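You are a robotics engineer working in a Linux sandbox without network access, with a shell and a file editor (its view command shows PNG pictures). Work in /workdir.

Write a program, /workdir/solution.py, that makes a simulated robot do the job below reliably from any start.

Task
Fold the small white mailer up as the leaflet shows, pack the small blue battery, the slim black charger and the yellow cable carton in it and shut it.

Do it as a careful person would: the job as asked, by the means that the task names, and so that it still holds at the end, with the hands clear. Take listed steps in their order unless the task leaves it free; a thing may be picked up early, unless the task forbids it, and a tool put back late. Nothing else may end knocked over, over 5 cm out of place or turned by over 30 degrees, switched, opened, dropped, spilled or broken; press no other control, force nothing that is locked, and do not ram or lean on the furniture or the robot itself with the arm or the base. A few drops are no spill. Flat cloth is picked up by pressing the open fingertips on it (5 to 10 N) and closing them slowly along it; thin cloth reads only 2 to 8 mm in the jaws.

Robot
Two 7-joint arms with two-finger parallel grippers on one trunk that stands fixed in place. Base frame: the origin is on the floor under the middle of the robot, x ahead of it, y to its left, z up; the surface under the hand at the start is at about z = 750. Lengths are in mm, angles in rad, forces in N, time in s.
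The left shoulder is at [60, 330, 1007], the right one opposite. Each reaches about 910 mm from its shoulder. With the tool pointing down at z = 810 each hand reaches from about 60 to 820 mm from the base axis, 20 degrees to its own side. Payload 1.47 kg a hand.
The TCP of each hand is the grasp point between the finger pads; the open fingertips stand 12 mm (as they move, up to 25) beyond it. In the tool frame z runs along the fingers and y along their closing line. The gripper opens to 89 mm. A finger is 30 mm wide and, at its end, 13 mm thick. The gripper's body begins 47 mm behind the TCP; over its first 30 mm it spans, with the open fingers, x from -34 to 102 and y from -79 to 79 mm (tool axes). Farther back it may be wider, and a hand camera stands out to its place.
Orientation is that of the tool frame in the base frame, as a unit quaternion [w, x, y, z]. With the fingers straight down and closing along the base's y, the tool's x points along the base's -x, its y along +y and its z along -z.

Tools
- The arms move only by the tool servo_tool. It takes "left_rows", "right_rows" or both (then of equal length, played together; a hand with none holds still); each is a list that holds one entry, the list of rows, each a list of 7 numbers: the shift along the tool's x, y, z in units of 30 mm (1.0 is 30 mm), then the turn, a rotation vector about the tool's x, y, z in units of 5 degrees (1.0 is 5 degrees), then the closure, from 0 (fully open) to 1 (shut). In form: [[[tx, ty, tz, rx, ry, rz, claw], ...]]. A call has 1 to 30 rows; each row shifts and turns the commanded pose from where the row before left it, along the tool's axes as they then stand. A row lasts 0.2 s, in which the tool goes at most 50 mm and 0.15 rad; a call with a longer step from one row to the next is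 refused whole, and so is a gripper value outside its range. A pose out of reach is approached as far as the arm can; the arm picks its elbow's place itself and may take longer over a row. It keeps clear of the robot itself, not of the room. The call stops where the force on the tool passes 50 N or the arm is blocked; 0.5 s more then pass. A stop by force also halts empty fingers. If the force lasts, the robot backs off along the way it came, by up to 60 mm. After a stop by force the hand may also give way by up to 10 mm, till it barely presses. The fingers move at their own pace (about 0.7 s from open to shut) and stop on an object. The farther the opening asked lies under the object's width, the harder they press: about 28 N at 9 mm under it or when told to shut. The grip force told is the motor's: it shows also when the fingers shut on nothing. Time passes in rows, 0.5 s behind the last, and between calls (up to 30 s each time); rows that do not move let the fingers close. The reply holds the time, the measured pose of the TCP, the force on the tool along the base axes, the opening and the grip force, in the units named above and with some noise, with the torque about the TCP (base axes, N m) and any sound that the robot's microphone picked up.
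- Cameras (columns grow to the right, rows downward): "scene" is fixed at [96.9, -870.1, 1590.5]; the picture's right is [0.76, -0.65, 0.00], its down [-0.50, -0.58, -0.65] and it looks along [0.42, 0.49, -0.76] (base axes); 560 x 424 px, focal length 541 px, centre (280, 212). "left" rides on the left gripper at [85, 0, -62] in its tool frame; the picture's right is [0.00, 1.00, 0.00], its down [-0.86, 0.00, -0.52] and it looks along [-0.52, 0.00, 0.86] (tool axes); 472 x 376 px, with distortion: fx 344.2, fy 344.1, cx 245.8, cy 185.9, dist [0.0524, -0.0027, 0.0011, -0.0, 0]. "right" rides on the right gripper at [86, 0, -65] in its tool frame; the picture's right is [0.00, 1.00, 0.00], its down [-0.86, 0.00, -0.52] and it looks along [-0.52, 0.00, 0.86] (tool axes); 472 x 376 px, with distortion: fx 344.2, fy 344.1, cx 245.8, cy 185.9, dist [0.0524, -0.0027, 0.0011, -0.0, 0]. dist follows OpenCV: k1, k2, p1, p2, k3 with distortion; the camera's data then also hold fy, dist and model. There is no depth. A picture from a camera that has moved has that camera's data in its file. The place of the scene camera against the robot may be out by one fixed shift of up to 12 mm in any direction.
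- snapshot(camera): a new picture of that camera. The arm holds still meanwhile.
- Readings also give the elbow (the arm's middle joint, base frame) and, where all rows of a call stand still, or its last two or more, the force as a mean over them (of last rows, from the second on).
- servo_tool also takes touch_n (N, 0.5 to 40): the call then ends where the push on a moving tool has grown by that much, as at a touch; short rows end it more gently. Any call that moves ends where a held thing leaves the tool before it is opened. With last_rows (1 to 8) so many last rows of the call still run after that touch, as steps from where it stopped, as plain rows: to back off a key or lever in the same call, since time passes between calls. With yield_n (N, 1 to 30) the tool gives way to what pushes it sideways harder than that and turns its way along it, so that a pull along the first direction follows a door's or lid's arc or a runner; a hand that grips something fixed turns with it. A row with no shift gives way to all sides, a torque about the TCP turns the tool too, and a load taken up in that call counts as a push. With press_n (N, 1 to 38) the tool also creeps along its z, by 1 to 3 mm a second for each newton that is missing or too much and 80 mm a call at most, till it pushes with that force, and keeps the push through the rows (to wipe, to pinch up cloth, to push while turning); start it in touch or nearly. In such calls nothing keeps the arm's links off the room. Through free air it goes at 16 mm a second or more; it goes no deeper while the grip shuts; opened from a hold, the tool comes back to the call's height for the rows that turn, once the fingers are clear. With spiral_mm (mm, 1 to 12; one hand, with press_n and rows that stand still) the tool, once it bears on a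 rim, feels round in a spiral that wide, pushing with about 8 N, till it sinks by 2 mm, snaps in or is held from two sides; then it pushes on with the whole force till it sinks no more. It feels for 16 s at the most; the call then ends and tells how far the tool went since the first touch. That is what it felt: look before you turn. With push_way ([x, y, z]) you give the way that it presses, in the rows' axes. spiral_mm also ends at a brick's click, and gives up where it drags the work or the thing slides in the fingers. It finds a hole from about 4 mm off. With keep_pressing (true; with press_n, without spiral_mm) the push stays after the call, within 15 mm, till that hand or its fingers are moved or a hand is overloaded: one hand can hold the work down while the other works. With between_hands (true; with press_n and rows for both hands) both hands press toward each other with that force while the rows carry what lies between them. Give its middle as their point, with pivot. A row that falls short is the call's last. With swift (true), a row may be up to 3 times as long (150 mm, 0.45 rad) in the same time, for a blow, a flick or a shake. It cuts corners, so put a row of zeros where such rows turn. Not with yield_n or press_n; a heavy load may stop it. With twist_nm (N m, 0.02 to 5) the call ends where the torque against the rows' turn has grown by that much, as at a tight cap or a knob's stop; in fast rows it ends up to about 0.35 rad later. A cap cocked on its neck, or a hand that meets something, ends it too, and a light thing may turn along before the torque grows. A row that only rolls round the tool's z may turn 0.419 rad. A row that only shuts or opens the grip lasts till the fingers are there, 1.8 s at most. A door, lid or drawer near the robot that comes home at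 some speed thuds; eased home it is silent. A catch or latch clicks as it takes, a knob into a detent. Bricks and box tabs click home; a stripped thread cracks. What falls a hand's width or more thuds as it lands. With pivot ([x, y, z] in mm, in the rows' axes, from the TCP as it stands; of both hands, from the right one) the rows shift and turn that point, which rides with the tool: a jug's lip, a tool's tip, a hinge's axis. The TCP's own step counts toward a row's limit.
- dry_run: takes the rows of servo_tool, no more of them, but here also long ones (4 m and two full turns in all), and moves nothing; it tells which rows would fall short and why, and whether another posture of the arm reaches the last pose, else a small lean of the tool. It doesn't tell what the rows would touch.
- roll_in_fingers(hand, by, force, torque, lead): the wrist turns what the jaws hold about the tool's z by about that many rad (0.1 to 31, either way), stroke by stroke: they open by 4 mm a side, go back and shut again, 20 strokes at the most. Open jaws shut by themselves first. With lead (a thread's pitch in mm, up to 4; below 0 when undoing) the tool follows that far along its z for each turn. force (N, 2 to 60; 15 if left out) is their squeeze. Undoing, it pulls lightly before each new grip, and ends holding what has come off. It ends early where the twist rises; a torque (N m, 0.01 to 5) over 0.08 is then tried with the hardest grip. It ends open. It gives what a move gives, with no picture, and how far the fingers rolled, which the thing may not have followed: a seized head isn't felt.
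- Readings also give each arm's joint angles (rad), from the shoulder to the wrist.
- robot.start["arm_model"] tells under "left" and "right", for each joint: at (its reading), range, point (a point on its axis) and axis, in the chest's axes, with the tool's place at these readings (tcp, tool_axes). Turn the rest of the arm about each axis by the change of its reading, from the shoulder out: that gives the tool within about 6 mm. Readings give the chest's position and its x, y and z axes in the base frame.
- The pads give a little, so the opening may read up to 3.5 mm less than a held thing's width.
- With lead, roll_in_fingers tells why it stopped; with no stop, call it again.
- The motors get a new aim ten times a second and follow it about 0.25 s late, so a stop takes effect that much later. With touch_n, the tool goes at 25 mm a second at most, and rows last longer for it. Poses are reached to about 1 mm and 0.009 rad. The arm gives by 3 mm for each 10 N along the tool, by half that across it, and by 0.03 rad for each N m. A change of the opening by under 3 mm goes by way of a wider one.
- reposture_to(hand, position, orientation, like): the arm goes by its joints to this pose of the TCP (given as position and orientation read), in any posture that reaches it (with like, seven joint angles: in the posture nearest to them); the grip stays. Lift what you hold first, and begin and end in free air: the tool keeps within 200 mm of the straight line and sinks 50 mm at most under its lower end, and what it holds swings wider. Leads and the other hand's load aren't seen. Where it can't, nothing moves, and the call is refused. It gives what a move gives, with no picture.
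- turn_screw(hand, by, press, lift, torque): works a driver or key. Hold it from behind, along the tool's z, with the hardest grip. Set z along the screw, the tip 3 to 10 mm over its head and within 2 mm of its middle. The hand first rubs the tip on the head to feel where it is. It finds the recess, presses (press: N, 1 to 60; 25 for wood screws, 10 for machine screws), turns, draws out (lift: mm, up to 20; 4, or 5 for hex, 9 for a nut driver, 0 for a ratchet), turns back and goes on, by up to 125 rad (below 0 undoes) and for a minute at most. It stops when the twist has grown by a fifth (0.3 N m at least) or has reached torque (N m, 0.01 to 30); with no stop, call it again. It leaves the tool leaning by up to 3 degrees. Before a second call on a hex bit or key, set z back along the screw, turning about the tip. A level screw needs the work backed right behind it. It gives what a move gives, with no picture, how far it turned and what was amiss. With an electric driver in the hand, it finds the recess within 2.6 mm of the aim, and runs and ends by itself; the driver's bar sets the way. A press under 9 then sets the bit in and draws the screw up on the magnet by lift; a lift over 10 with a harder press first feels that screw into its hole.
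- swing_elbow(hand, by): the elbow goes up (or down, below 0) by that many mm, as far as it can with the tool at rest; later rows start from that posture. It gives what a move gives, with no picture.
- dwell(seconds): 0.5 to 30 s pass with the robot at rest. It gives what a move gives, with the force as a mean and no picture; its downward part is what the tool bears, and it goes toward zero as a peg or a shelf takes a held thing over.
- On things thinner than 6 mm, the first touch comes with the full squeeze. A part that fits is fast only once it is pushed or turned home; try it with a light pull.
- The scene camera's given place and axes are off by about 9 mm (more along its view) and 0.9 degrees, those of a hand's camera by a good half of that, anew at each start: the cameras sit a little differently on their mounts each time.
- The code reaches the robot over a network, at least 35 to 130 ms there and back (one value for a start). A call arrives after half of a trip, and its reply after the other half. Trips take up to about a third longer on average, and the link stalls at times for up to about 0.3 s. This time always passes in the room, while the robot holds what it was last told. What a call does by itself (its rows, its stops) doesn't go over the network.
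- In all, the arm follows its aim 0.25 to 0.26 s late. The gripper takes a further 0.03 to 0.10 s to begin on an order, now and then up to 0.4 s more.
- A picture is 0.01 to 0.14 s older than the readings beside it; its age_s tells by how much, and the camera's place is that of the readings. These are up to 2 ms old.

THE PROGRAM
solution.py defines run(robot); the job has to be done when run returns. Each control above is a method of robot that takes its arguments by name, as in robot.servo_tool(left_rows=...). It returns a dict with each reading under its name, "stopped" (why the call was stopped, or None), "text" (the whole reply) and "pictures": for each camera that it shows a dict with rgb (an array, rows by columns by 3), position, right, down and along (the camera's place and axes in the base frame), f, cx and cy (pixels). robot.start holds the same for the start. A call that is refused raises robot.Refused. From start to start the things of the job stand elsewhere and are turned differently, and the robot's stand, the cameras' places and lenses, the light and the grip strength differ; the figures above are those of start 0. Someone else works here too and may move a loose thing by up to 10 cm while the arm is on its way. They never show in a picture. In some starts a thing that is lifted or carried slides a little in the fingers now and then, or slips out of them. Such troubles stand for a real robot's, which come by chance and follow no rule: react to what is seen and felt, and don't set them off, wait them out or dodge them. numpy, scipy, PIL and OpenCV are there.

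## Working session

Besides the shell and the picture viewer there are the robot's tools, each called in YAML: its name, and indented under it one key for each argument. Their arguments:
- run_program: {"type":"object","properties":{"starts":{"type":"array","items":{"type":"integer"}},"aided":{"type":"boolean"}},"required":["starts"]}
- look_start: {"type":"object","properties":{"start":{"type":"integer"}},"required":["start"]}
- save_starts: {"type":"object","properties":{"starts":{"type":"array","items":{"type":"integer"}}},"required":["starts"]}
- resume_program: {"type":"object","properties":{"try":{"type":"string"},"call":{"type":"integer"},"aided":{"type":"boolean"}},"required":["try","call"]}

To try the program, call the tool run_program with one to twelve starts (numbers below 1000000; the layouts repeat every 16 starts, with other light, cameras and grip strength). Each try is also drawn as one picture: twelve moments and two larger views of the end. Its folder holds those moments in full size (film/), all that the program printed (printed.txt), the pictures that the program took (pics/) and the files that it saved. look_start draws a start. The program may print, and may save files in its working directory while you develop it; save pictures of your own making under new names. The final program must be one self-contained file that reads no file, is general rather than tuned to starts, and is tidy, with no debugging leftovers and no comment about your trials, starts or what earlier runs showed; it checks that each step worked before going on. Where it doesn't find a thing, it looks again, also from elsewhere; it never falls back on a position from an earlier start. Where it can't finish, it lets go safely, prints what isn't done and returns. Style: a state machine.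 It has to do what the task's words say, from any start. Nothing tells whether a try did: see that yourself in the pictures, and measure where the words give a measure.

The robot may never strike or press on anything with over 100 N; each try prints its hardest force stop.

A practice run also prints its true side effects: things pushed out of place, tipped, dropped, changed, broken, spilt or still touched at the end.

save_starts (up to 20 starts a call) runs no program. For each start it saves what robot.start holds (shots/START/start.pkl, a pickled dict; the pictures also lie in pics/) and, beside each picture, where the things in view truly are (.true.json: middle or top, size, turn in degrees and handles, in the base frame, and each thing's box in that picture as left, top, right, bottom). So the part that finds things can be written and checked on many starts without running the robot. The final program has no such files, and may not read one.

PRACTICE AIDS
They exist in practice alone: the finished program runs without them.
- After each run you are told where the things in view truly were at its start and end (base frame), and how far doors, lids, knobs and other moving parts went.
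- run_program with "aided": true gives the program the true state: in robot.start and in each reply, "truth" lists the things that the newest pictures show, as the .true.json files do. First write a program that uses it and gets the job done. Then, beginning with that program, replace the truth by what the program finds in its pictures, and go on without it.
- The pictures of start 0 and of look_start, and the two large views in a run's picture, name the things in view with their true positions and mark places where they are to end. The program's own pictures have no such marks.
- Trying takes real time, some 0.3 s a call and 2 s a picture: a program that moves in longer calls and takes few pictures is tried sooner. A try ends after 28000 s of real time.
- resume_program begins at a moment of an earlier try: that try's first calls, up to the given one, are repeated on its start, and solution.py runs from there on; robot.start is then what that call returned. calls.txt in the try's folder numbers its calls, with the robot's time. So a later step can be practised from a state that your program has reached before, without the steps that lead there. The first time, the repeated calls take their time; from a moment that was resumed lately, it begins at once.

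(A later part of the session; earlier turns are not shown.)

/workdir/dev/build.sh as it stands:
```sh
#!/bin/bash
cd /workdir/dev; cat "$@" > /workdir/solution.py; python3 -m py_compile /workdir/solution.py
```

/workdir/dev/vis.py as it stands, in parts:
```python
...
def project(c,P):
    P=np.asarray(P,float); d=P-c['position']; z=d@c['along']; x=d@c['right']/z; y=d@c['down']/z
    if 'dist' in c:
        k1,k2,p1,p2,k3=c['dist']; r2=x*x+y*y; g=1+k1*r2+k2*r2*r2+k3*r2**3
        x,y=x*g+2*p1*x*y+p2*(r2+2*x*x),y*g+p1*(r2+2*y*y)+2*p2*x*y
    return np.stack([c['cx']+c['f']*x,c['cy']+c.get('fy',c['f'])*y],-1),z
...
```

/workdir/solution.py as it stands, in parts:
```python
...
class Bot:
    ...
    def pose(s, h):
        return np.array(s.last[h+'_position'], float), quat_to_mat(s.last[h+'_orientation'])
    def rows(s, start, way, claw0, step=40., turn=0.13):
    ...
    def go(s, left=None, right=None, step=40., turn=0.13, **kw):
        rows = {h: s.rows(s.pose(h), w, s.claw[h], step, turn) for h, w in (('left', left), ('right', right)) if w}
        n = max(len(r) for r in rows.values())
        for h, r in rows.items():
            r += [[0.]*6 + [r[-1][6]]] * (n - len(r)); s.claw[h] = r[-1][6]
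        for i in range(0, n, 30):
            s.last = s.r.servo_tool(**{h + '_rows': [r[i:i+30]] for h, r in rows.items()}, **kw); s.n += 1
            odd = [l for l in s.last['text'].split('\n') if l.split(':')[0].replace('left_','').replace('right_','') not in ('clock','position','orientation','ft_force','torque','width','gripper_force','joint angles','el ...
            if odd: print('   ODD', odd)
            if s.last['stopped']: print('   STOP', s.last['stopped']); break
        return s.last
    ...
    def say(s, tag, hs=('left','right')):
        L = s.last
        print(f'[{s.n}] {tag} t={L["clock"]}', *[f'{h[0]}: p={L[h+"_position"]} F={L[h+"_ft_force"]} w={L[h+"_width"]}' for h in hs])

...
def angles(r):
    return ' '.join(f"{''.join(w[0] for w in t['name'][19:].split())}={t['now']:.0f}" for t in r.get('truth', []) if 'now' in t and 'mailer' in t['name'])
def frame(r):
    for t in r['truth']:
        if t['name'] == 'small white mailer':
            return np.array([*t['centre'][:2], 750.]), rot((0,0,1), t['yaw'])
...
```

View /workdir/pics/a.png

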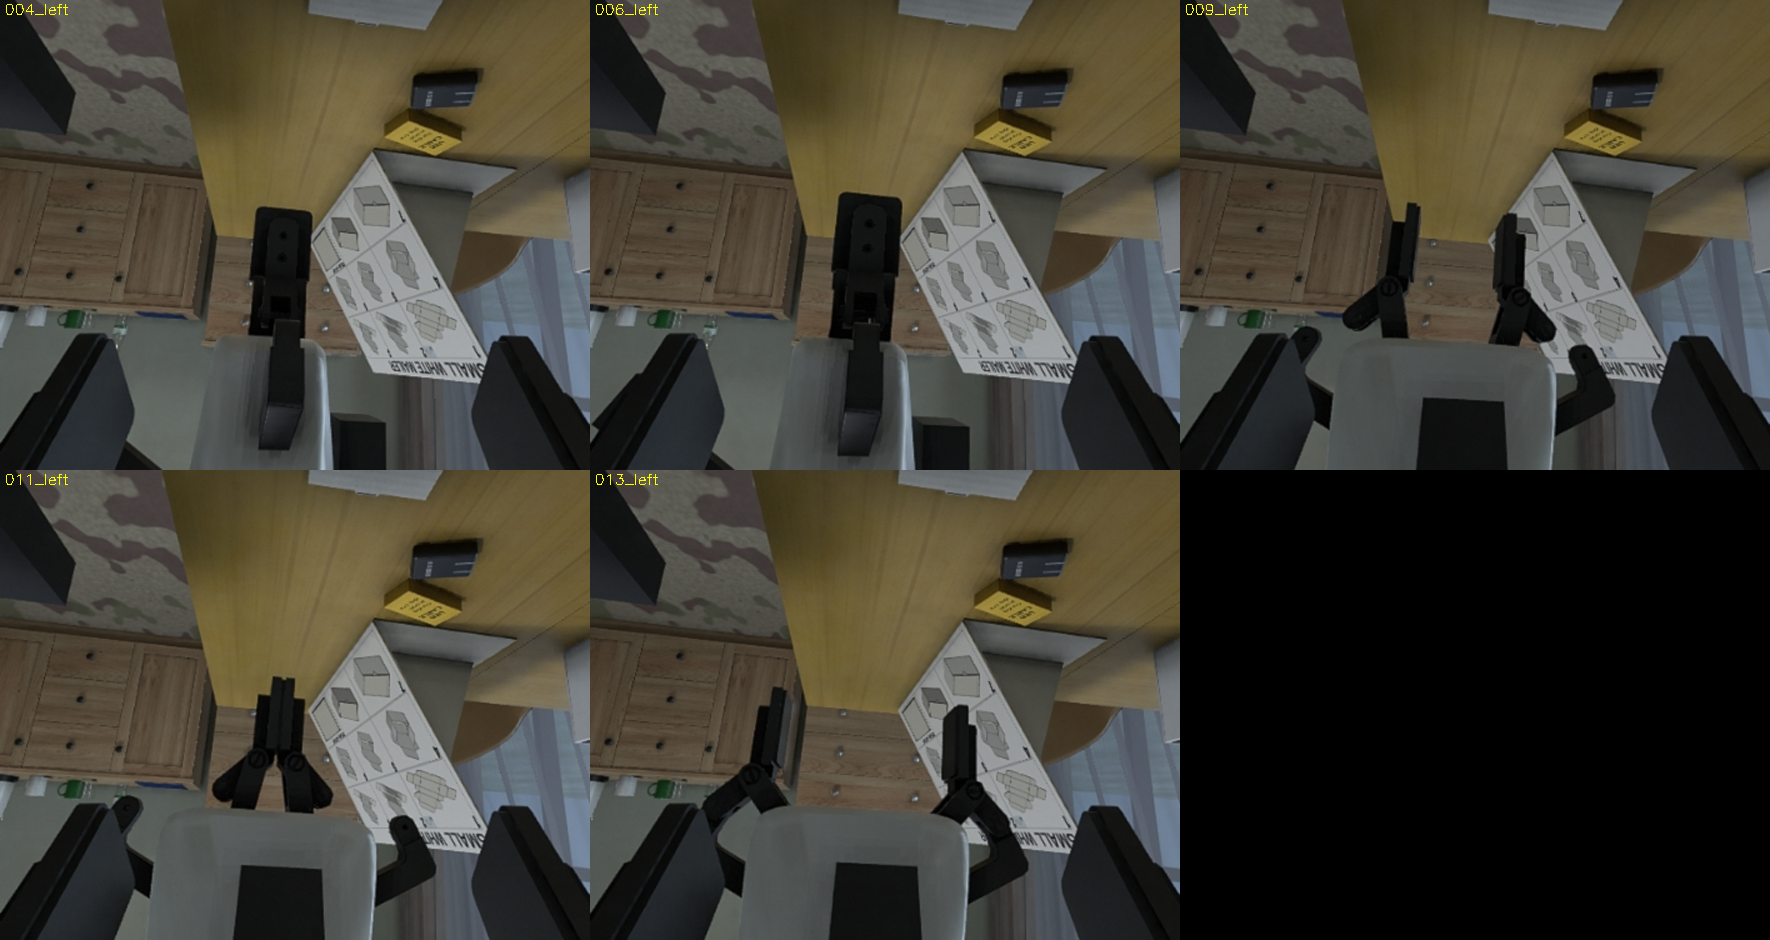

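```bash
cd /workdir/dev && cat > lib0.py <<'E'
import math, time, pickle, sys
import numpy as np
import cv2
from scipy.spatial.transform import Rotation as Rot, Slerp

DOWN = np.array([[-1., 0, 0], [0, 1, 0], [0, 0, -1]])
X, Y, Z = np.eye(3)
_log = open('log.txt', 'w')
def log(*a): print(*a, file=_log, flush=True)
def unit(v):
    v = np.asarray(v, float); return v / np.linalg.norm(v)
def rot(axis, deg):
    return Rot.from_rotvec(unit(axis) * math.radians(deg)).as_matrix()
def quat_to_mat(q):
    return Rot.from_quat([q[1], q[2], q[3], q[0]]).as_matrix()
def mat_to_quat(R):
    q = Rot.from_matrix(R).as_quat(); return [float(q[3]), float(q[0]), float(q[1]), float(q[2])]
def V(*a): return np.array(a, float)
def sind(a): return math.sin(math.radians(a))
def cosd(a): return math.cos(math.radians(a))
HANDS = ('left', 'right')
def tipz(claw): return float(np.interp(claw, [0, .125, .25, .375, .5, .625, .75, .875, 1], [12.1, 16.4, 19.6, 22.0, 23.8, 24.9, 25.4, 25.2, 24.4]))

class Bot:
    """poses are given in the frame (o, F)"""
    def __init__(s, robot):
        s.r = robot; s.last = robot.start; s.claw = {h: min(1., max(0., 1 - robot.start[h+'_width']/88.9)) for h in HANDS}
        s.n = 0; s.o = V(0, 0, 0); s.F = np.eye(3); s.truth = {}
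        s.cmd = {h: s.wpose(h) for h in HANDS}; s.note(robot.start)
    def note(s, r):
        for t in r.get('truth', []): s.truth[t['name']] = t
    def wpose(s, h):
        return np.array(s.last[h+'_position'], float), quat_to_mat(s.last[h+'_orientation'])
    def loc(s, p, R): return s.F.T @ (p - s.o), s.F.T @ R
    def pose(s, h): return s.loc(*s.wpose(h))
    def aim(s, h): return s.loc(*s.cmd[h])
    def force(s, h): return s.F.T @ np.array(s.last[h+'_ft_force'])
    def rows(s, start, way, claw0, step=40., turn=0.13):
        p, R = start; out = []; c = claw0; poses = []
        for w in way:
            p1, R1 = s.o + s.F @ np.asarray(w[0], float), s.F @ w[1]
            c1 = c if len(w) < 3 or w[2] is None else w[2]
            rv = Rot.from_matrix(R.T @ R1).as_rotvec()
            n = max(1, math.ceil(np.linalg.norm(p1 - p) / step - 1e-6), math.ceil(np.linalg.norm(rv) / turn))
            if len(w) > 3: n = max(n, w[3])
            d = (p1 - p) / n; dR = Rot.from_rotvec(rv / n).as_matrix()
            for i in range(n):
                out.append([*(R.T @ d / 30), *(np.degrees(rv / n) / 5), c1]); R = R @ dR; p = p + d; poses.append((p, R))
            p, R, c = p1, R1, c1
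        return [[float(x) for x in r] for r in out], poses
    def go(s, left=None, right=None, step=40., turn=0.13, **kw):
        plan = {h: s.rows(s.cmd[h], w, s.claw[h], step, turn) for h, w in (('left', left), ('right', right)) if w}
        n = max(len(r) for r, _ in plan.values())
        for h, (r, ps) in plan.items():
            ps += [ps[-1]] * (n - len(r)); r += [[0.]*6 + [r[-1][6]]] * (n - len(r)); s.claw[h] = r[-1][6]
        for i in range(0, n, 30):
            s.last = s.r.servo_tool(**{h + '_rows': [r[i:i+30]] for h, (r, _) in plan.items()}, **kw); s.n += 1; s.note(s.last)
            odd = [l for l in s.last['text'].split('\n') if l.split(':')[0].replace('left_','').replace('right_','') not in ('clock','position','orientation','ft_force','torque','width','gripper_force','joint angles','elbow','chest position','chest axes') and 'allow a turn' not in l and 'as much as was asked' not in l]
            if odd: log('   ODD', s.n, odd)
            bad = s.last['stopped'] or any('out of reach' in l for l in odd)
            for h, (r, ps) in plan.items():
                s.cmd[h] = s.wpose(h) if bad else ps[min(i + 29, n - 1)]
                if 'press_n' in kw or 'yield_n' in kw: s.cmd[h] = s.wpose(h)
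            if bad: return False
        return True
    def by(s, h, d, claw=None, n=1, **kw):
        p, R = s.aim(h); return s.go(**{h: [(p + V(*d), R, claw, n)]}, **kw)
    def snap(s, cam):
        r = s.r.snapshot(camera=cam); s.n += 1; s.note(r); s.shot = r
        return r
    def say(s, tag, hs=HANDS):
        L = s.last
        log(f'[{s.n}] {tag} t={L["clock"]}', *[f'{h[0]}: p={np.round(s.pose(h)[0],1)} F={np.round(s.force(h),1)} w={L[h+"_width"]}' for h in hs], s.angles(L))
    def angles(s, r):
        o = ' '.join(f"{''.join(w[0] for w in t['name'][19:].split())}={t['now']:.0f}" for t in r.get('truth', []) if 'now' in t and 'mailer' in t['name'] and abs(t['now']) > 0.6)
        for t in r.get('truth', []):
            if t['name'] == 'small white mailer': o += f" M={np.round(s.F.T @ (V(*t['centre']) - s.o))} y{t['yaw']:.0f} t{t['tilt']}"
        return o
    def true_frame(s):
        t = s.truth['small white mailer']; s.o = V(*t['centre'][:2], 750.); s.F = rot(Z, t['yaw'])

def tool(z, xhint):
    z = unit(z); x = unit(np.asarray(xhint, float) - z * np.dot(z, xhint))
    return np.column_stack([x, np.cross(z, x), z])
def at(point, R, claw=1., off=(0, 0, 0), n=1):
    """waypoint that puts the tool point (off from the middle of the tips) at point"""
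    return (V(*point) - R @ (V(*off) + V(0, 0, tipz(claw))), R, claw, n)
def look_pose(eye, along, down_hint):
    a = unit(along); d = unit(np.asarray(down_hint, float) - a * np.dot(a, down_hint)); r = np.cross(d, a)
    C = np.column_stack([r, d, a])
    Ct = np.column_stack([[0, 1, 0], [-0.856, 0, -0.517], [-0.517, 0, 0.856]])
    R = Rot.from_matrix(C @ Ct.T).as_matrix()
    return np.asarray(eye, float) - R @ np.array([85, 0, -63.]), R
E
cat > e3.py <<'E'
def run(robot):
    b = Bot(robot); b.true_frame()
    D = tool(-Z, -Y)
    RL = tool((sind(35), 0, -cosd(35)), -Y)
    b.go(left=[at((-60, 10, 60), RL)], right=[at((45, -135, 60), D)])
    b.go(left=[at((-60, 10, 12), RL)], right=[at((45, -135, 8), D)])
    b.by('left', (0,0,-15), step=2, touch_n=3); b.say('l touch')
    b.by('left', (0,0,-3)); b.say('l press')
    b.by('right', (0,0,-15), step=2, touch_n=2); b.say('r touch')
    b.by('right', (0,0,0.4)); b.snap('right'); b.snap('scene')
    b.by('right', (0,12,0), step=1, touch_n=3); b.say('r edge')
    b.by('right', (0,0.5,0), n=3); b.say('r edge')
    p0 = b.aim('right')[0]; r = 62.7
    def arc(a): return (p0 + V(0, r*(1-cosd(a)), r*sind(a)), D)
    for a0, a1 in ((0,5),(5,10),(10,20),(20,30),(30,45)):
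        b.go(right=[arc(a) for a in np.arange(a0+2.5, a1+1, 2.5)] + [(*arc(a1), None, 2)]); b.say(f'arc {a1}')
    b.snap('scene')
    p1 = b.aim('right')[0]
    for d in (20, 35, 45, 55, 65, 75, 85):
        b.go(right=[(p1 + V(0, d, -5), D), (p1 + V(0, d, -5), D, None, 4)], step=10); b.say(f'push {d}')
        b.go(right=[(p1 + V(0, -10, -5), D), (p1 + V(0, -10, -5), D, None, 4)], step=20); b.say(f'  back')
    b.snap('scene')
    b.last = robot.dwell(seconds=10); b.say('10 s')
    b.last = robot.dwell(seconds=30); b.say('40 s')
E
./build.sh lib0.py e3.py
```

```text
(no output)
```

run_program:
  starts: [8]
  aided: true

```text
start 8: the program ran to its end; ended at 97 s after 33 calls; force stops 0; side effects: spares mailer is still touched; picture: runs/004_start8/film.png
truly, at the start (base frame, mm): small white mailer middle [484.0, 35.0, 751.0], turned -89.0 degrees; small blue battery middle [651.0, 280.0, 759.0], turned -34.0 degrees; small white mailer inside top [488.0, 35.0, 753.0], turned -89.0 degrees; slim black charger middle [575.0, -246.0, 758.0], turned 107.0 degrees; yellow cable carton middle [587.0, -321.0, 758.0], turned -111.0 degrees; small white mailer left front ear middle [401.0, 141.0, 751.0], turned to -0.0 degrees (shut 90.0, open 0.0); small white mailer left outer wall middle [482.0, 155.0, 751.0], turned to -0.0 degrees (shut 90.0, open 0.0); small white mailer left wall top middle [482.0, 190.0, 751.0], turned to -0.0 degrees (shut 90.0, open 0.0); small white mailer left inner wall middle [481.0, 224.0, 751.0], turned to 0.0 degrees (shut 90.0, open 0.0); small white mailer front wall middle [401.0, 34.0, 751.0], turned to 0.0 degrees (shut 90.0, open 0.0); small white mailer left back ear middle [564.0, 143.0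, 751.0], turned to 0.0 degrees (shut 90.0, open 0.0); small white mailer right inner wall middle [486.0, -154.0, 751.0], turned to 0.0 degrees (shut 90.0, open 0.0); small white mailer right wall top middle [485.0, -120.0, 751.0], turned to -0.0 degrees (shut 90.0, open 0.0); small white mailer back wall middle [567.0, 36.0, 751.0], turned to -0.0 degrees (shut 90.0, open 0.0); small white mailer right front ear middle [403.0, -74.0, 751.0], turned to -0.0 degrees (shut 90.0, open 0.0); small white mailer right outer wall middle [485.0, -85.0, 751.0], turned to -0.0 degrees (shut 90.0, open 0.0)
truly, at the end (base frame, mm): small white mailer middle [488.0, 35.0, 751.0], turned -88.0 degrees; small blue battery middle [651.0, 280.0, 759.0], turned -34.0 degrees; small white mailer inside top [492.0, 35.0, 753.0], turned -88.0 degrees; slim black charger middle [575.0, -246.0, 758.0], turned 107.0 degrees; yellow cable carton middle [587.0, -321.0, 758.0], turned -111.0 degrees; small white mailer left outer wall middle [483.0, 155.0, 751.0], turned to 0.0 degrees (shut 90.0, open 0.0); small white mailer left back ear middle [565.0, 146.0, 752.0], turned to 0.0 degrees (shut 90.0, open 0.0); small white mailer left wall top middle [481.0, 190.0, 751.0], turned to -0.0 degrees (shut 90.0, open 0.0); small white mailer front wall middle [405.0, 32.0, 752.0], turned to 0.1 degrees (shut 90.0, open 0.0); small white mailer right front ear middle [410.0, -76.0, 752.0], turned to 0.0 degrees (shut 90.0, open 0.0); small white mailer left front ear middle [402.0, 139.0, 752.0], turned to -0.0 degrees (shut 90.0, open 0.0); small white mailer back wall middle [571.0, 38.0, 751.0], turned to 0.0 degrees (shut 90.0, open 0.0); small white mailer left inner wall middle [480.0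, 224.0, 751.0], turned to -0.0 degrees (shut 90.0, open 0.0); small white mailer right outer wall middle [492.0, -85.0, 751.0], turned to -0.0 degrees (shut 90.0, open 0.0); small white mailer left lid wing middle [648.0, 142.0, 752.0], turned to 0.0 degrees (shut 90.0, open 0.0); small white mailer lid middle [652.0, 42.0, 752.0], turned to -0.0 degrees (shut 90.0, open 0.0)
truly, parts that move: small white mailer left front ear turns from 90 (shut) to 0 (open) degrees: -0 at the start, -0 to -0 on the way, -0 at the end; small white mailer left outer wall turns from 90 (shut) to 0 (open) degrees: -0 at the start, -0 to -0 on the way, 0 at the end; small white mailer left wall top turns from 90 (shut) to 0 (open) degrees: -0 at the start, -0 to -0 on the way, -0 at the end; small white mailer left inner wall turns from 90 (shut) to 0 (open) degrees: 0 at the start, 0 to 0 on the way, -0 at the end; small white mailer front wall turns from 90 (shut) to 0 (open) degrees: 0 at the start, 0 to 0.1 on the way, 0.1 at the end; small white mailer left back ear turns from 90 (shut) to 0 (open) degrees: 0 at the start, 0 to 0 on the way, 0 at the end; small white mailer right inner wall turns from 90 (shut) to 0 (open) degrees: 0 at the start, 0 to 0 on the way, 0 at the end; small white mailer right wall top turns from 90 (shut) to 0 (open) degrees: -0 at the start, -0 to -0 on the way, -0 at the end
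```

```bash
cd /workdir/runs; cat $(ls -d * | tail -1)/log.txt
```

```text
[3] l touch t=5.8 l: p=[-74.3  10.1  27.6] F=[0.2 1.3 0.5] w=0.0 r: p=[  46.  -137.5   30.5] F=[ 1.1 -0.4 -0.5] w=0.0  M=[0. 0. 1.] y-89 t0
[4] l press t=6.6 l: p=[-74.1   9.9  26.9] F=[-1.2 -1.3  5.5] w=0.0 r: p=[  46.  -137.6   30.6] F=[ 0.5 -0.2 -0.1] w=0.0  M=[0. 0. 1.] y-89 t0
[5] r touch t=8.3 l: p=[-74.1   9.9  27.4] F=[-0.3 -0.1  1.2] w=0.0 r: p=[  46.1 -137.3   24.4] F=[ 0.8 -0.1  1.4] w=0.0  M=[0. 0. 1.] y-89 t0
[9] r edge t=12.2 l: p=[-74.4  10.1  27.4] F=[0.3 0.4 2.2] w=0.0 r: p=[  45.5 -126.4   24.5] F=[ 0.2 -1.9  0.5] w=0.0  M=[0. 2. 1.] y-88 t0
[10] r edge t=13.4 l: p=[-74.3  10.   27.4] F=[-0.7 -0.4  1.9] w=0.0 r: p=[  45.4 -125.    24.6] F=[ 0.5 -0.5 -0.1] w=0.0  M=[0. 3. 1.] y-88 t0
   ODD 11 ['left_mean force: [0.21, 0.4, 1.8]', 'right_mean force: [-0.2, 0.07, -0.15]']
[11] arc 5 t=14.8 l: p=[-74.2  10.   27.4] F=[ 0.9 -0.3  1.8] w=0.0 r: p=[  45.7 -124.8   29.4] F=[-0.6 -0.7 -0.4] w=0.0  M=[0. 4. 1.] y-88 t0
   ODD 12 ['left_mean force: [0.58, 0.58, 2.04]', 'right_mean force: [-0.04, -0.02, -0.03]']
[12] arc 10 t=16.2 l: p=[-74.2  10.   27.4] F=[0.5 0.3 1.6] w=0.0 r: p=[  46.5 -123.8   35.3] F=[0.3 0.6 0.4] w=0.0  M=[0. 4. 1.] y-88 t0
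   ODD 13 ['left_mean force: [0.14, -0.13, 1.8]', 'right_mean force: [0.22, -0.04, 0.19]']
[13] arc 20 t=17.9 l: p=[-74.2  10.   27.4] F=[-0.5  0.1  0.7] w=0.0 r: p=[  45.9 -121.6   45.5] F=[-0.7 -0.8  0.5] w=0.0  M=[0. 4. 1.] y-88 t0
   ODD 14 ['left_mean force: [0.68, -0.18, 1.65]', 'right_mean force: [-0.01, 0.03, 0.03]']
[14] arc 30 t=19.7 l: p=[-74.2  10.   27.4] F=[-0.8 -0.4  2. ] w=0.0 r: p=[  46.5 -117.4   55.6] F=[-0.1 -0.6  0.3] w=0.0  M=[0. 4. 1.] y-88 t0
   ODD 15 ['left_mean force: [0.23, -0.1, 1.6]', 'right_mean force: [-0.07, -0.17, 0.14]']
[15] arc 45 t=21.9 l: p=[-74.2  10.   27.4] F=[0.1 0.3 1.2] w=0.0 r: p=[  45.1 -106.6   68.1] F=[-0.1 -0.6  0.2] w=0.0  M=[0. 4. 1.] y-88 t0
   ODD 17 ['left_mean force: [0.28, -0.12, 1.59]', 'right_mean force: [0.23, -0.04, 0.04]']
[17] push 20 t=24.0 l: p=[-74.2   9.9  27.4] F=[-0.4  0.1  2.2] w=0.0 r: p=[ 45.8 -87.4  63.7] F=[0.3 0.3 0. ] w=0.0  M=[0. 4. 1.] y-88 t0
   ODD 18 ['left_mean force: [0.64, 0.35, 1.62]', 'right_mean force: [0.02, 0.06, -0.05]']
[18]   back t=25.8 l: p=[-74.2   9.9  27.4] F=[-0.1 -0.9  1.8] w=0.0 r: p=[  44.7 -116.9   64.3] F=[ 0.3 -0.6  0.6] w=0.0  M=[0. 4. 1.] y-88 t0
   ODD 19 ['left_mean force: [0.02, 0.2, 1.93]', 'right_mean force: [0.15, 0.06, -0.27]']
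[19] push 35 t=28.1 l: p=[-74.2   9.9  27.4] F=[ 0.1 -0.1  1.2] w=0.0 r: p=[ 45.7 -71.6  64.5] F=[ 0.2 -0.5  1. ] w=0.0  M=[0. 4. 1.] y-88 t0
   ODD 20 ['left_mean force: [-0.11, 0.25, 1.76]', 'right_mean force: [0.0, 0.05, 0.0]']
[20]   back t=30.1 l: p=[-74.2   9.9  27.4] F=[0.  0.8 2.3] w=0.0 r: p=[  45.  -115.4   65. ] F=[0.7 0.2 0.3] w=0.0  M=[0. 4. 1.] y-88 t0
   ODD 21 ['left_mean force: [-0.35, 0.26, 1.68]', 'right_mean force: [0.07, 0.11, 0.0]']
[21] push 45 t=32.7 l: p=[-74.2   9.9  27.4] F=[-0.2 -0.1  0.7] w=0.0 r: p=[ 46.  -61.5  63.1] F=[-0.1  0.7  0.3] w=0.0  M=[0. 4. 1.] y-88 t0
   ODD 22 ['left_mean force: [0.49, 0.12, 2.04]', 'right_mean force: [0.04, 0.15, 0.16]']
[22]   back t=34.7 l: p=[-74.2   9.9  27.4] F=[-0.5  1.   1.1] w=0.0 r: p=[  46.4 -115.7   63.3] F=[ 0.1  1.  -0.3] w=0.0  M=[0. 4. 1.] y-88 t0
   ODD 23 ['left_mean force: [-0.05, 0.27, 1.73]', 'right_mean force: [0.11, 0.29, -0.25]']
[23] push 55 t=37.5 l: p=[-74.2   9.9  27.4] F=[0.2 0.1 2.4] w=0.0 r: p=[ 45.5 -52.1  62.9] F=[-0.  -0.3  1.6] w=0.0  M=[0. 4. 1.] y-88 t0
   ODD 24 ['left_mean force: [-0.18, 0.2, 1.55]', 'right_mean force: [-0.31, 0.3, 0.07]']
[24]   back t=39.7 l: p=[-74.2   9.9  27.4] F=[-1.4 -0.3  0.8] w=0.0 r: p=[  44.2 -116.5   63.4] F=[ 0.1  1.  -0.1] w=0.0  M=[0. 4. 1.] y-88 t0
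   ODD 25 ['left_mean force: [-0.14, 0.04, 1.77]', 'right_mean force: [-0.09, 0.17, 0.05]']
[25] push 65 t=42.6 l: p=[-74.2   9.9  27.4] F=[-0.1 -0.2  2.2] w=0.0 r: p=[ 45.6 -41.4  64.3] F=[-0.2 -0.1 -0.2] w=0.0  M=[0. 4. 1.] y-88 t0
   ODD 26 ['left_mean force: [0.01, -0.09, 1.98]', 'right_mean force: [0.0, -0.02, -0.16]']
[26]   back t=44.8 l: p=[-74.2   9.9  27.4] F=[-0.2  0.   1.8] w=0.0 r: p=[  44.7 -114.9   66. ] F=[ 1.2 -1.2 -0.3] w=0.0  M=[0. 4. 1.] y-88 t0
   ODD 27 ['left_mean force: [-0.52, 0.07, 1.82]', 'right_mean force: [0.28, 0.13, 0.25]']
[27] push 75 t=48.0 l: p=[-74.2   9.8  27.4] F=[-1.1  0.2  1.6] w=0.0 r: p=[ 48.3 -30.4  63.1] F=[ 0.5  0.1 -0.3] w=0.0  M=[0. 4. 1.] y-88 t0
   ODD 28 ['left_mean force: [-0.17, 0.24, 1.83]', 'right_mean force: [-0.13, -0.17, -0.17]']
[28]   back t=50.4 l: p=[-74.2   9.9  27.4] F=[-0.1  0.1  1.4] w=0.0 r: p=[  46.4 -115.1   62.1] F=[-0.8  0.6  0.3] w=0.0  M=[0. 4. 1.] y-88 t0
   ODD 29 ['left_mean force: [-0.54, 0.38, 1.71]', 'right_mean force: [0.22, 0.08, -0.11]']
[29] push 85 t=53.8 l: p=[-74.2   9.9  27.4] F=[-0.3  0.   2.3] w=0.0 r: p=[ 46.5 -20.9  63.2] F=[ 0.4 -0.3 -0.6] w=0.0  M=[0. 4. 1.] y-88 t0
   ODD 30 ['left_mean force: [-0.35, 0.37, 1.94]', 'right_mean force: [-0.11, -0.16, 0.12]']
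[30]   back t=56.1 l: p=[-74.2   9.9  27.4] F=[ 0.4 -1.1  1.8] w=0.0 r: p=[  47.3 -116.5   65.1] F=[-0.6  0.7 -0.2] w=0.0  M=[0. 4. 1.] y-88 t0
[31] 10 s t=66.8 l: p=[-74.2   9.9  27.4] F=[0.4 0.7 1.2] w=0.0 r: p=[  47.4 -116.5   65.1] F=[ 0.6 -0.5 -0.2] w=0.0  M=[0. 4. 1.] y-88 t0
[31] 40 s t=97.4 l: p=[-74.2   9.9  27.4] F=[0.4 0.2 2.4] w=0.0 r: p=[  47.4 -116.5   65.1] F=[-0.3 -0.5 -0.5] w=0.0  M=[0. 4. 1.] y-88 t0
```

```bash
cd /workdir/dev && python3 - <<'E'
s=open('lib0.py').read()
s=s.replace("'chest axes') and","'chest axes','mean force') and")
s=s.replace("""return s.F.T @ np.array(s.last[h+'_ft_force'])""","""return s.F.T @ np.array(s.last.get(h+'_mean force', s.last[h+'_ft_force']))""")
s=s.replace("""    def snap(s""","""    def press(s, h, n, keep=True, **kw):
        return s.by(h, (0,0,0), n=3, press_n=n, keep_pressing=keep, **kw)
    def snap(s""")
open('lib0.py','w').write(s)
s=open('e3.py').read()
s=s.replace("b.by('left', (0,0,-3)); b.say('l press')","b.press('left', 20, push_way=list(RL.T@-Z)); b.say('l press')")
open('e3.py','w').write(s)
E
./build.sh lib0.py e3.py
```

```text
(no output)
```

run_program:
  starts: [8]
  aided: true

```text
start 8: the program ran to its end; ended at 96 s after 33 calls; force stops 0; side effects: spares mailer is still touched; picture: runs/005_start8/film.png
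truly, at the start (base frame, mm): small white mailer middle [484.0, 35.0, 751.0], turned -89.0 degrees; small blue battery middle [651.0, 280.0, 759.0], turned -34.0 degrees; small white mailer inside top [488.0, 35.0, 753.0], turned -89.0 degrees; slim black charger middle [575.0, -246.0, 758.0], turned 107.0 degrees; yellow cable carton middle [587.0, -321.0, 758.0], turned -111.0 degrees; small white mailer left front ear middle [401.0, 141.0, 751.0], turned to -0.0 degrees (shut 90.0, open 0.0); small white mailer left outer wall middle [482.0, 155.0, 751.0], turned to -0.0 degrees (shut 90.0, open 0.0); small white mailer left wall top middle [482.0, 190.0, 751.0], turned to -0.0 degrees (shut 90.0, open 0.0); small white mailer left inner wall middle [481.0, 224.0, 751.0], turned to 0.0 degrees (shut 90.0, open 0.0); small white mailer front wall middle [401.0, 34.0, 751.0], turned to 0.0 degrees (shut 90.0, open 0.0); small white mailer left back ear middle [564.0, 143.0, 751.0], turned to 0.0 degrees (shut 90.0, open 0.0); small white mailer right inner wall middle [486.0, -154.0, 751.0], turned to 0.0 degrees (shut 90.0, open 0.0); small white mailer right wall top middle [485.0, -120.0, 751.0], turned to -0.0 degrees (shut 90.0, open 0.0); small white mailer back wall middle [567.0, 36.0, 751.0], turned to -0.0 degrees (shut 90.0, open 0.0); small white mailer right front ear middle [403.0, -74.0, 751.0], turned to -0.0 degrees (shut 90.0, open 0.0); small white mailer right outer wall middle [485.0, -85.0, 751.0], turned to -0.0 degrees (shut 90.0, open 0.0)
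truly, at the end (base frame, mm): small white mailer middle [485.0, 34.0, 751.0], turned -89.0 degrees; small blue battery middle [651.0, 280.0, 759.0], turned -34.0 degrees; small white mailer inside top [489.0, 34.0, 753.0], turned -89.0 degrees; slim black charger middle [575.0, -246.0, 758.0], turned 107.0 degrees; yellow cable carton middle [587.0, -321.0, 758.0], turned -111.0 degrees; small white mailer left outer wall middle [484.0, 154.0, 752.0], turned to 0.0 degrees (shut 90.0, open 0.0); small white mailer left back ear middle [565.0, 142.0, 752.0], turned to 0.0 degrees (shut 90.0, open 0.0); small white mailer left wall top middle [483.0, 189.0, 752.0], turned to -0.0 degrees (shut 90.0, open 0.0); small white mailer front wall middle [402.0, 33.0, 752.0], turned to 0.0 degrees (shut 90.0, open 0.0); small white mailer right front ear middle [404.0, -74.0, 752.0], turned to -0.0 degrees (shut 90.0, open 0.0); small white mailer left front ear middle [402.0, 141.0, 752.0], turned to 0.0 degrees (shut 90.0, open 0.0); small white mailer back wall middle [568.0, 35.0, 751.0], turned to 0.0 degrees (shut 90.0, open 0.0); small white mailer left inner wall middle [483.0, 223.0, 752.0], turned to -0.0 degrees (shut 90.0, open 0.0); small white mailer left lid wing middle [648.0, 136.0, 751.0], turned to 0.0 degrees (shut 90.0, open 0.0); small white mailer right outer wall middle [486.0, -86.0, 752.0], turned to -0.0 degrees (shut 90.0, open 0.0); small white mailer lid middle [649.0, 35.0, 752.0], turned to -0.0 degrees (shut 90.0, open 0.0)
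truly, parts that move: small white mailer left front ear turns from 90 (shut) to 0 (open) degrees: -0 at the start, -0 to -0 on the way, 0 at the end; small white mailer left outer wall turns from 90 (shut) to 0 (open) degrees: -0 at the start, -0 to -0 on the way, 0 at the end; small white mailer left wall top turns from 90 (shut) to 0 (open) degrees: -0 at the start, -0 to -0 on the way, -0 at the end; small white mailer left inner wall turns from 90 (shut) to 0 (open) degrees: 0 at the start, 0 to 0 on the way, -0 at the end; small white mailer front wall turns from 90 (shut) to 0 (open) degrees: 0 at the start, 0 to 0 on the way, 0 at the end; small white mailer left back ear turns from 90 (shut) to 0 (open) degrees: 0 at the start, 0 to 0 on the way, 0 at the end; small white mailer right inner wall turns from 90 (shut) to 0 (open) degrees: 0 at the start, 0 to 0 on the way, 0 at the end; small white mailer right wall top turns from 90 (shut) to 0 (open) degrees: -0 at the start, -0 to -0 on the way, -0 at the end
```

```bash
cd /workdir/runs; cat $(ls -d * | tail -1)/log.txt
```

```text
[3] l touch t=6.0 l: p=[-74.    9.8  27.5] F=[0.  0.  1.1] w=0.0 r: p=[  46.  -137.6   30.5] F=[ 0.3  0.6 -0.6] w=0.0  M=[0. 0. 1.] y-89 t0
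   ODD 4 ['left_still pressing with: 20']
[4] l press t=7.1 l: p=[-74.   10.   25.9] F=[-3.5 -4.5 15.1] w=0.0 r: p=[  46.  -137.9   30.6] F=[-0.1  0.2  0. ] w=0.0  M=[0. 0. 1.] y-89 t0
   ODD 5 ['left_still pressing with: 20']
[5] r touch t=8.8 l: p=[-73.9  10.   25.8] F=[-4.9 -5.7 19.7] w=0.0 r: p=[  46.3 -138.3   24.4] F=[-0.4 -0.6  1. ] w=0.0  M=[0. 0. 1.] y-89 t0
   ODD 6 ['left_still pressing with: 20']
   ODD 9 ['left_still pressing with: 20']
[9] r edge t=11.1 l: p=[-73.9  10.1  25.8] F=[-3.8 -5.5 20.5] w=0.0 r: p=[  45.6 -136.5   24.4] F=[-0.4 -0.6  0.2] w=0.0  M=[0. 0. 1.] y-89 t0
   ODD 10 ['left_still pressing with: 20']
[10] r edge t=12.3 l: p=[-73.8  10.2  25.8] F=[-4.6 -6.2 20.2] w=0.0 r: p=[  45.7 -136.2   24.4] F=[-0.9 -0.6  1.5] w=0.0  M=[0. 0. 1.] y-89 t0
   ODD 11 ['left_still pressing with: 20']
[11] arc 5 t=13.7 l: p=[-73.8  10.2  25.8] F=[-4.7 -5.  20.2] w=0.0 r: p=[  45.5 -136.    28.1] F=[0.3 0.3 0.2] w=0.0  M=[0. 0. 1.] y-89 t0
   ODD 12 ['left_still pressing with: 20']
[12] arc 10 t=15.0 l: p=[-73.7  10.3  25.8] F=[-4.  -5.2 20.2] w=0.0 r: p=[  45.2 -134.4   34.2] F=[0.2 0.2 0. ] w=0.0  M=[ 1. -0.  1.] y-89 t0
   ODD 13 ['left_still pressing with: 20']
[13] arc 20 t=16.8 l: p=[-73.7  10.3  25.8] F=[-4.1 -4.9 19.8] w=0.0 r: p=[  46.5 -132.5   45.1] F=[ 0.1 -0.3 -0.4] w=0.0  M=[ 1. -0.  1.] y-89 t0
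   ODD 14 ['left_still pressing with: 20']
[14] arc 30 t=18.6 l: p=[-73.6  10.4  25.8] F=[-3.9 -4.9 20. ] w=0.0 r: p=[  45.7 -127.5   55. ] F=[ 0.2  0.1 -0.1] w=0.0  M=[ 1. -0.  1.] y-89 t0
   ODD 15 ['left_still pressing with: 20']
[15] arc 45 t=20.8 l: p=[-73.6  10.5  25.8] F=[-3.8 -4.8 19.6] w=0.0 r: p=[  47.  -116.5   67.6] F=[-0.   0.2 -0.4] w=0.0  M=[ 1. -0.  1.] y-89 t0
   ODD 17 ['left_still pressing with: 20']
[17] push 20 t=22.8 l: p=[-73.5  10.5  25.9] F=[-3.7 -4.7 19.6] w=0.0 r: p=[ 46.2 -96.8  63.3] F=[ 0.2 -0.1 -0. ] w=0.0  M=[ 1. -0.  1.] y-89 t0
   ODD 18 ['left_still pressing with: 20']
[18]   back t=24.6 l: p=[-73.6  10.6  26. ] F=[-3.5 -4.5 19.7] w=0.0 r: p=[  46.1 -128.7   62. ] F=[ 0.2 -0.   0.2] w=0.0  M=[ 1. -0.  1.] y-89 t0
   ODD 19 ['left_still pressing with: 20']
[19] push 35 t=27.0 l: p=[-73.5  10.6  26. ] F=[-3.5 -4.4 19.7] w=0.0 r: p=[ 46.  -82.7  62.1] F=[-0.1  0.2 -0. ] w=0.0  M=[ 1. -0.  1.] y-89 t0
   ODD 20 ['left_still pressing with: 20']
[20]   back t=29.0 l: p=[-73.5  10.7  26. ] F=[-3.6 -4.2 19.6] w=0.0 r: p=[  45.6 -126.9   63. ] F=[-0.1 -0.2 -0.1] w=0.0  M=[ 1. -0.  1.] y-89 t0
   ODD 21 ['left_still pressing with: 20']
[21] push 45 t=31.6 l: p=[-73.5  10.8  26. ] F=[-2.7 -4.1 19.5] w=0.0 r: p=[ 46.4 -72.4  63.8] F=[-0.2  0.3 -0. ] w=0.0  M=[ 1. -0.  1.] y-89 t0
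   ODD 22 ['left_still pressing with: 20']
[22]   back t=33.5 l: p=[-73.4  10.8  26. ] F=[-2.8 -3.9 19.4] w=0.0 r: p=[  47.5 -127.    62.6] F=[-0.1 -0.5 -0. ] w=0.0  M=[ 1. -0.  1.] y-89 t0
   ODD 23 ['left_still pressing with: 20']
[23] push 55 t=36.3 l: p=[-73.4  10.9  26. ] F=[-2.7 -3.7 19.4] w=0.0 r: p=[ 47.  -62.5  64.1] F=[0.2 0.4 0.2] w=0.0  M=[ 1. -0.  1.] y-89 t0
   ODD 24 ['left_still pressing with: 20']
[24]   back t=38.5 l: p=[-73.3  10.9  26. ] F=[-2.6 -3.5 19.2] w=0.0 r: p=[  46.9 -128.3   63.3] F=[ 0.1 -0.2 -0. ] w=0.0  M=[ 1. -0.  1.] y-89 t0
   ODD 25 ['left_still pressing with: 20']
[25] push 65 t=41.5 l: p=[-73.3  11.   26. ] F=[-2.6 -3.8 19.2] w=0.0 r: p=[ 46.2 -52.9  63.6] F=[-0.1  0.2 -0. ] w=0.0  M=[ 1. -0.  1.] y-89 t0
   ODD 26 ['left_still pressing with: 20']
[26]   back t=43.7 l: p=[-73.3  11.   26. ] F=[-2.6 -3.6 19.2] w=0.0 r: p=[  47.3 -126.1   62.7] F=[ 0.2 -0.2  0.2] w=0.0  M=[ 1. -0.  1.] y-89 t0
   ODD 27 ['left_still pressing with: 20']
[27] push 75 t=46.8 l: p=[-73.2  11.   26. ] F=[-2.6 -3.4 18.9] w=0.0 r: p=[ 45.8 -41.7  62.2] F=[-0.2 -0.  -0. ] w=0.0  M=[ 1. -0.  1.] y-89 t0
   ODD 28 ['left_still pressing with: 20']
[28]   back t=49.2 l: p=[-73.2  11.1  26. ] F=[-2.2 -3.4 19. ] w=0.0 r: p=[  47.4 -125.7   61.7] F=[ 0.3  0.1 -0.1] w=0.0  M=[1. 1. 1.] y-89 t0
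   ODD 29 ['left_still pressing with: 20']
[29] push 85 t=52.6 l: p=[-73.2  11.1  26. ] F=[-2.3 -3.2 19.4] w=0.0 r: p=[ 46.4 -31.4  62.9] F=[ 0.2 -0.1 -0.4] w=0.0  M=[1. 1. 1.] y-89 t0
   ODD 30 ['left_still pressing with: 20']
[30]   back t=55.0 l: p=[-72.8  11.4  26. ] F=[-2.3 -2.8 19. ] w=0.0 r: p=[  47.2 -127.5   62.6] F=[ 0.  -0.   0.1] w=0.0  M=[1. 1. 1.] y-89 t0
[31] 10 s t=65.7 l: p=[-72.7  11.5  26. ] F=[-2.1 -3.  19. ] w=0.0 r: p=[  47.2 -127.5   62.6] F=[ 0.1 -0.  -0. ] w=0.0  M=[1. 1. 1.] y-89 t0
[31] 40 s t=96.2 l: p=[-72.6  11.8  25.9] F=[-1.6 -2.9 19.7] w=0.0 r: p=[  47.2 -127.5   62.6] F=[-0. -0. -0.] w=0.0  M=[1. 1. 1.] y-89 t0
```

```bash
cd /workdir/dev && python3 - <<'E'
s=open('lib0.py').read()
s=s.replace("'mean force') and","'mean force','still pressing with') and")
open('lib0.py','w').write(s)
s=open('e3.py').read()
s=s.replace("b.by('right', (0,0,0.4)); b.snap('right'); b.snap('scene')","b.by('right', (0,0,1.0)); b.say('up')")
s=s.replace("b.by('right', (0,12,0), step=1, touch_n=3)","b.by('right', (0,12,0), step=1, touch_n=4)")
s=s.replace("b.by('right', (0,0.5,0), n=3)","b.by('right', (0,1,0), n=3)")
s=s.replace("    def say(s, tag, hs=HANDS)","    def say(s, tag, hs=['right'])")
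s=s.replace("b.say(f'","b.say(hs=['right'],tag=f'")
open('e3.py','w').write(s)
E
./build.sh lib0.py e3.py
```

```text
(no output)
```

run_program:
  starts: [8]
  aided: true

```text
start 8: the program ran to its end; ended at 98 s after 31 calls; force stops 0; side effects: spares mailer is still touched; picture: runs/006_start8/film.png
truly, at the start (base frame, mm): small white mailer middle [484.0, 35.0, 751.0], turned -89.0 degrees; small blue battery middle [651.0, 280.0, 759.0], turned -34.0 degrees; small white mailer inside top [488.0, 35.0, 753.0], turned -89.0 degrees; slim black charger middle [575.0, -246.0, 758.0], turned 107.0 degrees; yellow cable carton middle [587.0, -321.0, 758.0], turned -111.0 degrees; small white mailer left front ear middle [401.0, 141.0, 751.0], turned to -0.0 degrees (shut 90.0, open 0.0); small white mailer left outer wall middle [482.0, 155.0, 751.0], turned to -0.0 degrees (shut 90.0, open 0.0); small white mailer left wall top middle [482.0, 190.0, 751.0], turned to -0.0 degrees (shut 90.0, open 0.0); small white mailer left inner wall middle [481.0, 224.0, 751.0], turned to 0.0 degrees (shut 90.0, open 0.0); small white mailer front wall middle [401.0, 34.0, 751.0], turned to 0.0 degrees (shut 90.0, open 0.0); small white mailer left back ear middle [564.0, 143.0, 751.0], turned to 0.0 degrees (shut 90.0, open 0.0); small white mailer right inner wall middle [486.0, -154.0, 751.0], turned to 0.0 degrees (shut 90.0, open 0.0); small white mailer right wall top middle [485.0, -120.0, 751.0], turned to -0.0 degrees (shut 90.0, open 0.0); small white mailer back wall middle [567.0, 36.0, 751.0], turned to -0.0 degrees (shut 90.0, open 0.0); small white mailer right front ear middle [403.0, -74.0, 751.0], turned to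 -0.0 degrees (shut 90.0, open 0.0); small white mailer right outer wall middle [485.0, -85.0, 751.0], turned to -0.0 degrees (shut 90.0, open 0.0)
truly, at the end (base frame, mm): small white mailer middle [485.0, 34.0, 751.0], turned -89.0 degrees; small blue battery middle [651.0, 280.0, 759.0], turned -34.0 degrees; small white mailer inside top [489.0, 34.0, 753.0], turned -89.0 degrees; slim black charger middle [575.0, -246.0, 758.0], turned 107.0 degrees; yellow cable carton middle [587.0, -321.0, 758.0], turned -111.0 degrees; small white mailer left outer wall middle [484.0, 154.0, 752.0], turned to 0.0 degrees (shut 90.0, open 0.0); small white mailer left back ear middle [565.0, 142.0, 752.0], turned to 0.0 degrees (shut 90.0, open 0.0); small white mailer left wall top middle [483.0, 189.0, 752.0], turned to -0.0 degrees (shut 90.0, open 0.0); small white mailer front wall middle [402.0, 33.0, 752.0], turned to 0.0 degrees (shut 90.0, open 0.0); small white mailer right front ear middle [404.0, -75.0, 752.0], turned to -0.0 degrees (shut 90.0, open 0.0); small white mailer left front ear middle [402.0, 141.0, 752.0], turned to 0.0 degrees (shut 90.0, open 0.0); small white mailer back wall middle [568.0, 35.0, 751.0], turned to 0.0 degrees (shut 90.0, open 0.0); small white mailer left inner wall middle [483.0, 223.0, 752.0], turned to -0.0 degrees (shut 90.0, open 0.0); small white mailer left lid wing middle [648.0, 135.0, 751.0], turned to 0.0 degrees (shut 90.0, open 0.0); small white mailer right outer wall middle [486.0, -86.0, 752.0], turned to -0.0 degrees (shut 90.0, open 0.0); small white mailer lid middle [649.0, 35.0, 752.0], turned to -0.0 degrees (shut 90.0, open 0.0)
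truly, parts that move: small white mailer left front ear turns from 90 (shut) to 0 (open) degrees: -0 at the start, -0 to -0 on the way, 0 at the end; small white mailer left outer wall turns from 90 (shut) to 0 (open) degrees: -0 at the start, -0 to -0 on the way, 0 at the end; small white mailer left wall top turns from 90 (shut) to 0 (open) degrees: -0 at the start, -0 to -0 on the way, -0 at the end; small white mailer left inner wall turns from 90 (shut) to 0 (open) degrees: 0 at the start, 0 to 0 on the way, -0 at the end; small white mailer front wall turns from 90 (shut) to 0 (open) degrees: 0 at the start, 0 to 0 on the way, 0 at the end; small white mailer left back ear turns from 90 (shut) to 0 (open) degrees: 0 at the start, 0 to 0 on the way, 0 at the end; small white mailer right inner wall turns from 90 (shut) to 0 (open) degrees: 0 at the start, 0 to 0 on the way, 0 at the end; small white mailer right wall top turns from 90 (shut) to 0 (open) degrees: -0 at the start, -0 to -0 on the way, -0 at the end
```

```bash
cd /workdir/runs; cat $(ls -d * | tail -1)/log.txt
```

```text
[3] l touch t=6.7 l: p=[-74.4  10.2  27.5] F=[-0.1 -0.1  1. ] w=0.0 r: p=[  45.2 -138.7   30.5] F=[ 0.1 -0.6  0.2] w=0.0  M=[0. 0. 1.] y-89 t0
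[4] l press t=7.8 l: p=[-74.1  10.1  25.8] F=[-3.9 -4.7 14.9] w=0.0 r: p=[  45.2 -139.    30.6] F=[ 0.2 -0.1 -0. ] w=0.0  M=[ 1. -0.  1.] y-89 t0
[5] r touch t=9.6 l: p=[-74.1  10.2  25.7] F=[-4.  -5.7 19.9] w=0.0 r: p=[  46.2 -139.2   24.5] F=[-0.1 -0.1 -0.1] w=0.0  M=[ 1. -0.  1.] y-89 t0
[6] up t=11.1 l: p=[-74.   10.3  25.7] F=[-4.5 -5.2 20.6] w=0.0 r: p=[  45.7 -138.1   24.7] F=[ 0.1 -0.4 -0.4] w=0.0  M=[ 1. -0.  1.] y-89 t0
[7] r edge t=12.4 l: p=[-74.   10.4  25.7] F=[-3.7 -6.5 20.1] w=0.0 r: p=[  45.  -136.7   24.4] F=[-0.7 -0.1 -0.7] w=0.0  M=[ 1. -0.  1.] y-89 t0
[8] r edge t=13.6 l: p=[-73.9  10.4  25.7] F=[-5.  -5.1 20. ] w=0.0 r: p=[  45.9 -136.    24.9] F=[0.  0.2 0. ] w=0.0  M=[ 1. -0.  1.] y-89 t0
[9] arc 5 t=15.0 r: p=[  45.3 -135.7   29.1] F=[0.3 0.3 0.2] w=0.0  M=[ 1. -0.  1.] y-89 t0
[10] arc 10 t=16.4 r: p=[  45.1 -134.5   34.4] F=[0.2 0.2 0. ] w=0.0  M=[ 1. -0.  1.] y-89 t0
[11] arc 20 t=18.1 r: p=[  45.8 -132.2   45.8] F=[ 0.  -0.3  0.3] w=0.0  M=[ 1. -0.  1.] y-89 t0
[12] arc 30 t=20.0 r: p=[  46.  -128.1   55. ] F=[ 0.2  0.  -0.1] w=0.0  M=[ 1. -0.  1.] y-89 t0
[13] arc 45 t=22.2 r: p=[  46.8 -116.4   68.4] F=[-0.   0.2 -0.3] w=0.0  M=[ 1. -0.  1.] y-89 t0
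[15] push 20 t=24.3 r: p=[ 46.1 -96.9  63. ] F=[ 0.2 -0.1 -0. ] w=0.0  M=[ 1. -0.  1.] y-89 t0
[16]   back t=26.1 r: p=[  45.8 -128.7   62.6] F=[ 0.  -0.2  0.5] w=0.0  M=[ 1. -0.  1.] y-89 t0
[17] push 35 t=28.4 r: p=[ 45.6 -82.3  62.7] F=[-0.   0.1 -0. ] w=0.0  M=[ 1. -0.  1.] y-89 t0
[18]   back t=30.4 r: p=[  45.4 -126.6   62.9] F=[-0.  -0.1 -0.1] w=0.0  M=[ 1. -0.  1.] y-89 t0
[19] push 45 t=33.0 r: p=[ 46.3 -72.6  64.3] F=[-0.2  0.1 -0. ] w=0.0  M=[ 1. -0.  1.] y-89 t0
[20]   back t=35.0 r: p=[  46.7 -127.2   62.8] F=[ 0.4 -0.1 -0.1] w=0.0  M=[ 1. -0.  1.] y-89 t0
[21] push 55 t=37.8 r: p=[ 46.8 -62.4  63.8] F=[0.2 0.3 0.2] w=0.0  M=[ 1. -0.  1.] y-89 t0
[22]   back t=40.0 r: p=[  46.8 -128.3   63.6] F=[ 0.1 -0.2 -0. ] w=0.0  M=[ 1. -0.  1.] y-89 t0
[23] push 65 t=43.0 r: p=[ 46.2 -52.8  64. ] F=[-0.2  0.1 -0. ] w=0.0  M=[1. 1. 1.] y-89 t0
[24]   back t=45.1 r: p=[  47.5 -126.2   63.3] F=[ 0.2 -0.1 -0.2] w=0.0  M=[1. 1. 1.] y-89 t0
[25] push 75 t=48.3 r: p=[ 45.5 -42.3  62.9] F=[0.3 0.2 0.1] w=0.0  M=[1. 1. 1.] y-89 t0
[26]   back t=50.7 r: p=[  46.9 -125.5   62.2] F=[ 0.1 -0.1 -0.2] w=0.0  M=[1. 1. 1.] y-89 t0
[27] push 85 t=54.1 r: p=[ 46.2 -31.3  62.9] F=[ 0.3 -0.1 -0. ] w=0.0  M=[1. 1. 1.] y-89 t0
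[28]   back t=56.5 r: p=[  47.1 -127.1   62.9] F=[-0.  -0.   0.1] w=0.0  M=[1. 1. 1.] y-89 t0
[29] 10 s t=67.1 l: p=[-73.5  11.7  25.6] F=[-1.6 -2.9 20.2] w=0.0 r: p=[  47.1 -127.2   62.9] F=[ 0.1 -0.  -0. ] w=0.0  M=[1. 1. 1.] y-89 t0
[29] 40 s t=97.7 l: p=[-73.4  11.9  25.6] F=[-1.3 -2.5 19.9] w=0.0 r: p=[  47.1 -127.1   62.9] F=[ 0.  -0.1  0. ] w=0.0  M=[1. 1. 1.] y-89 t0
```

```bash
cd /workdir/dev && cat > e4.py <<'E'
def run(robot):
    b = Bot(robot)
    b.go(right=[((450,-150,900), DOWN, 1)])
    out = []
    for d, n, kw in ((0.1,1,{}),(0.3,1,{}),(0.6,1,{}),(1,1,{}),(3,1,{}),(10,1,{}),(3,10,{}),(3,3,dict(touch_n=5)),(30,1,{})):
        E = []
        for i in range(16):
            b.by('right', (0,0,d*(1 if i%2 else -1)), n=n, **kw)
            p, R = b.pose('right'); q, S = b.aim('right')
            E.append([*(p-q), *Rot.from_matrix(R @ S.T).as_rotvec()*1000])
        E = np.array(E)
        log(d, n, kw, 'mean', E.mean(0).round(2), 'sd', E.std(0).round(2), 'dsd', np.diff(E,axis=0).std(0).round(2))
        log('     z', E[:,2].round(1))
E
./build.sh lib0.py e4.py
```

```text
(no output)
```

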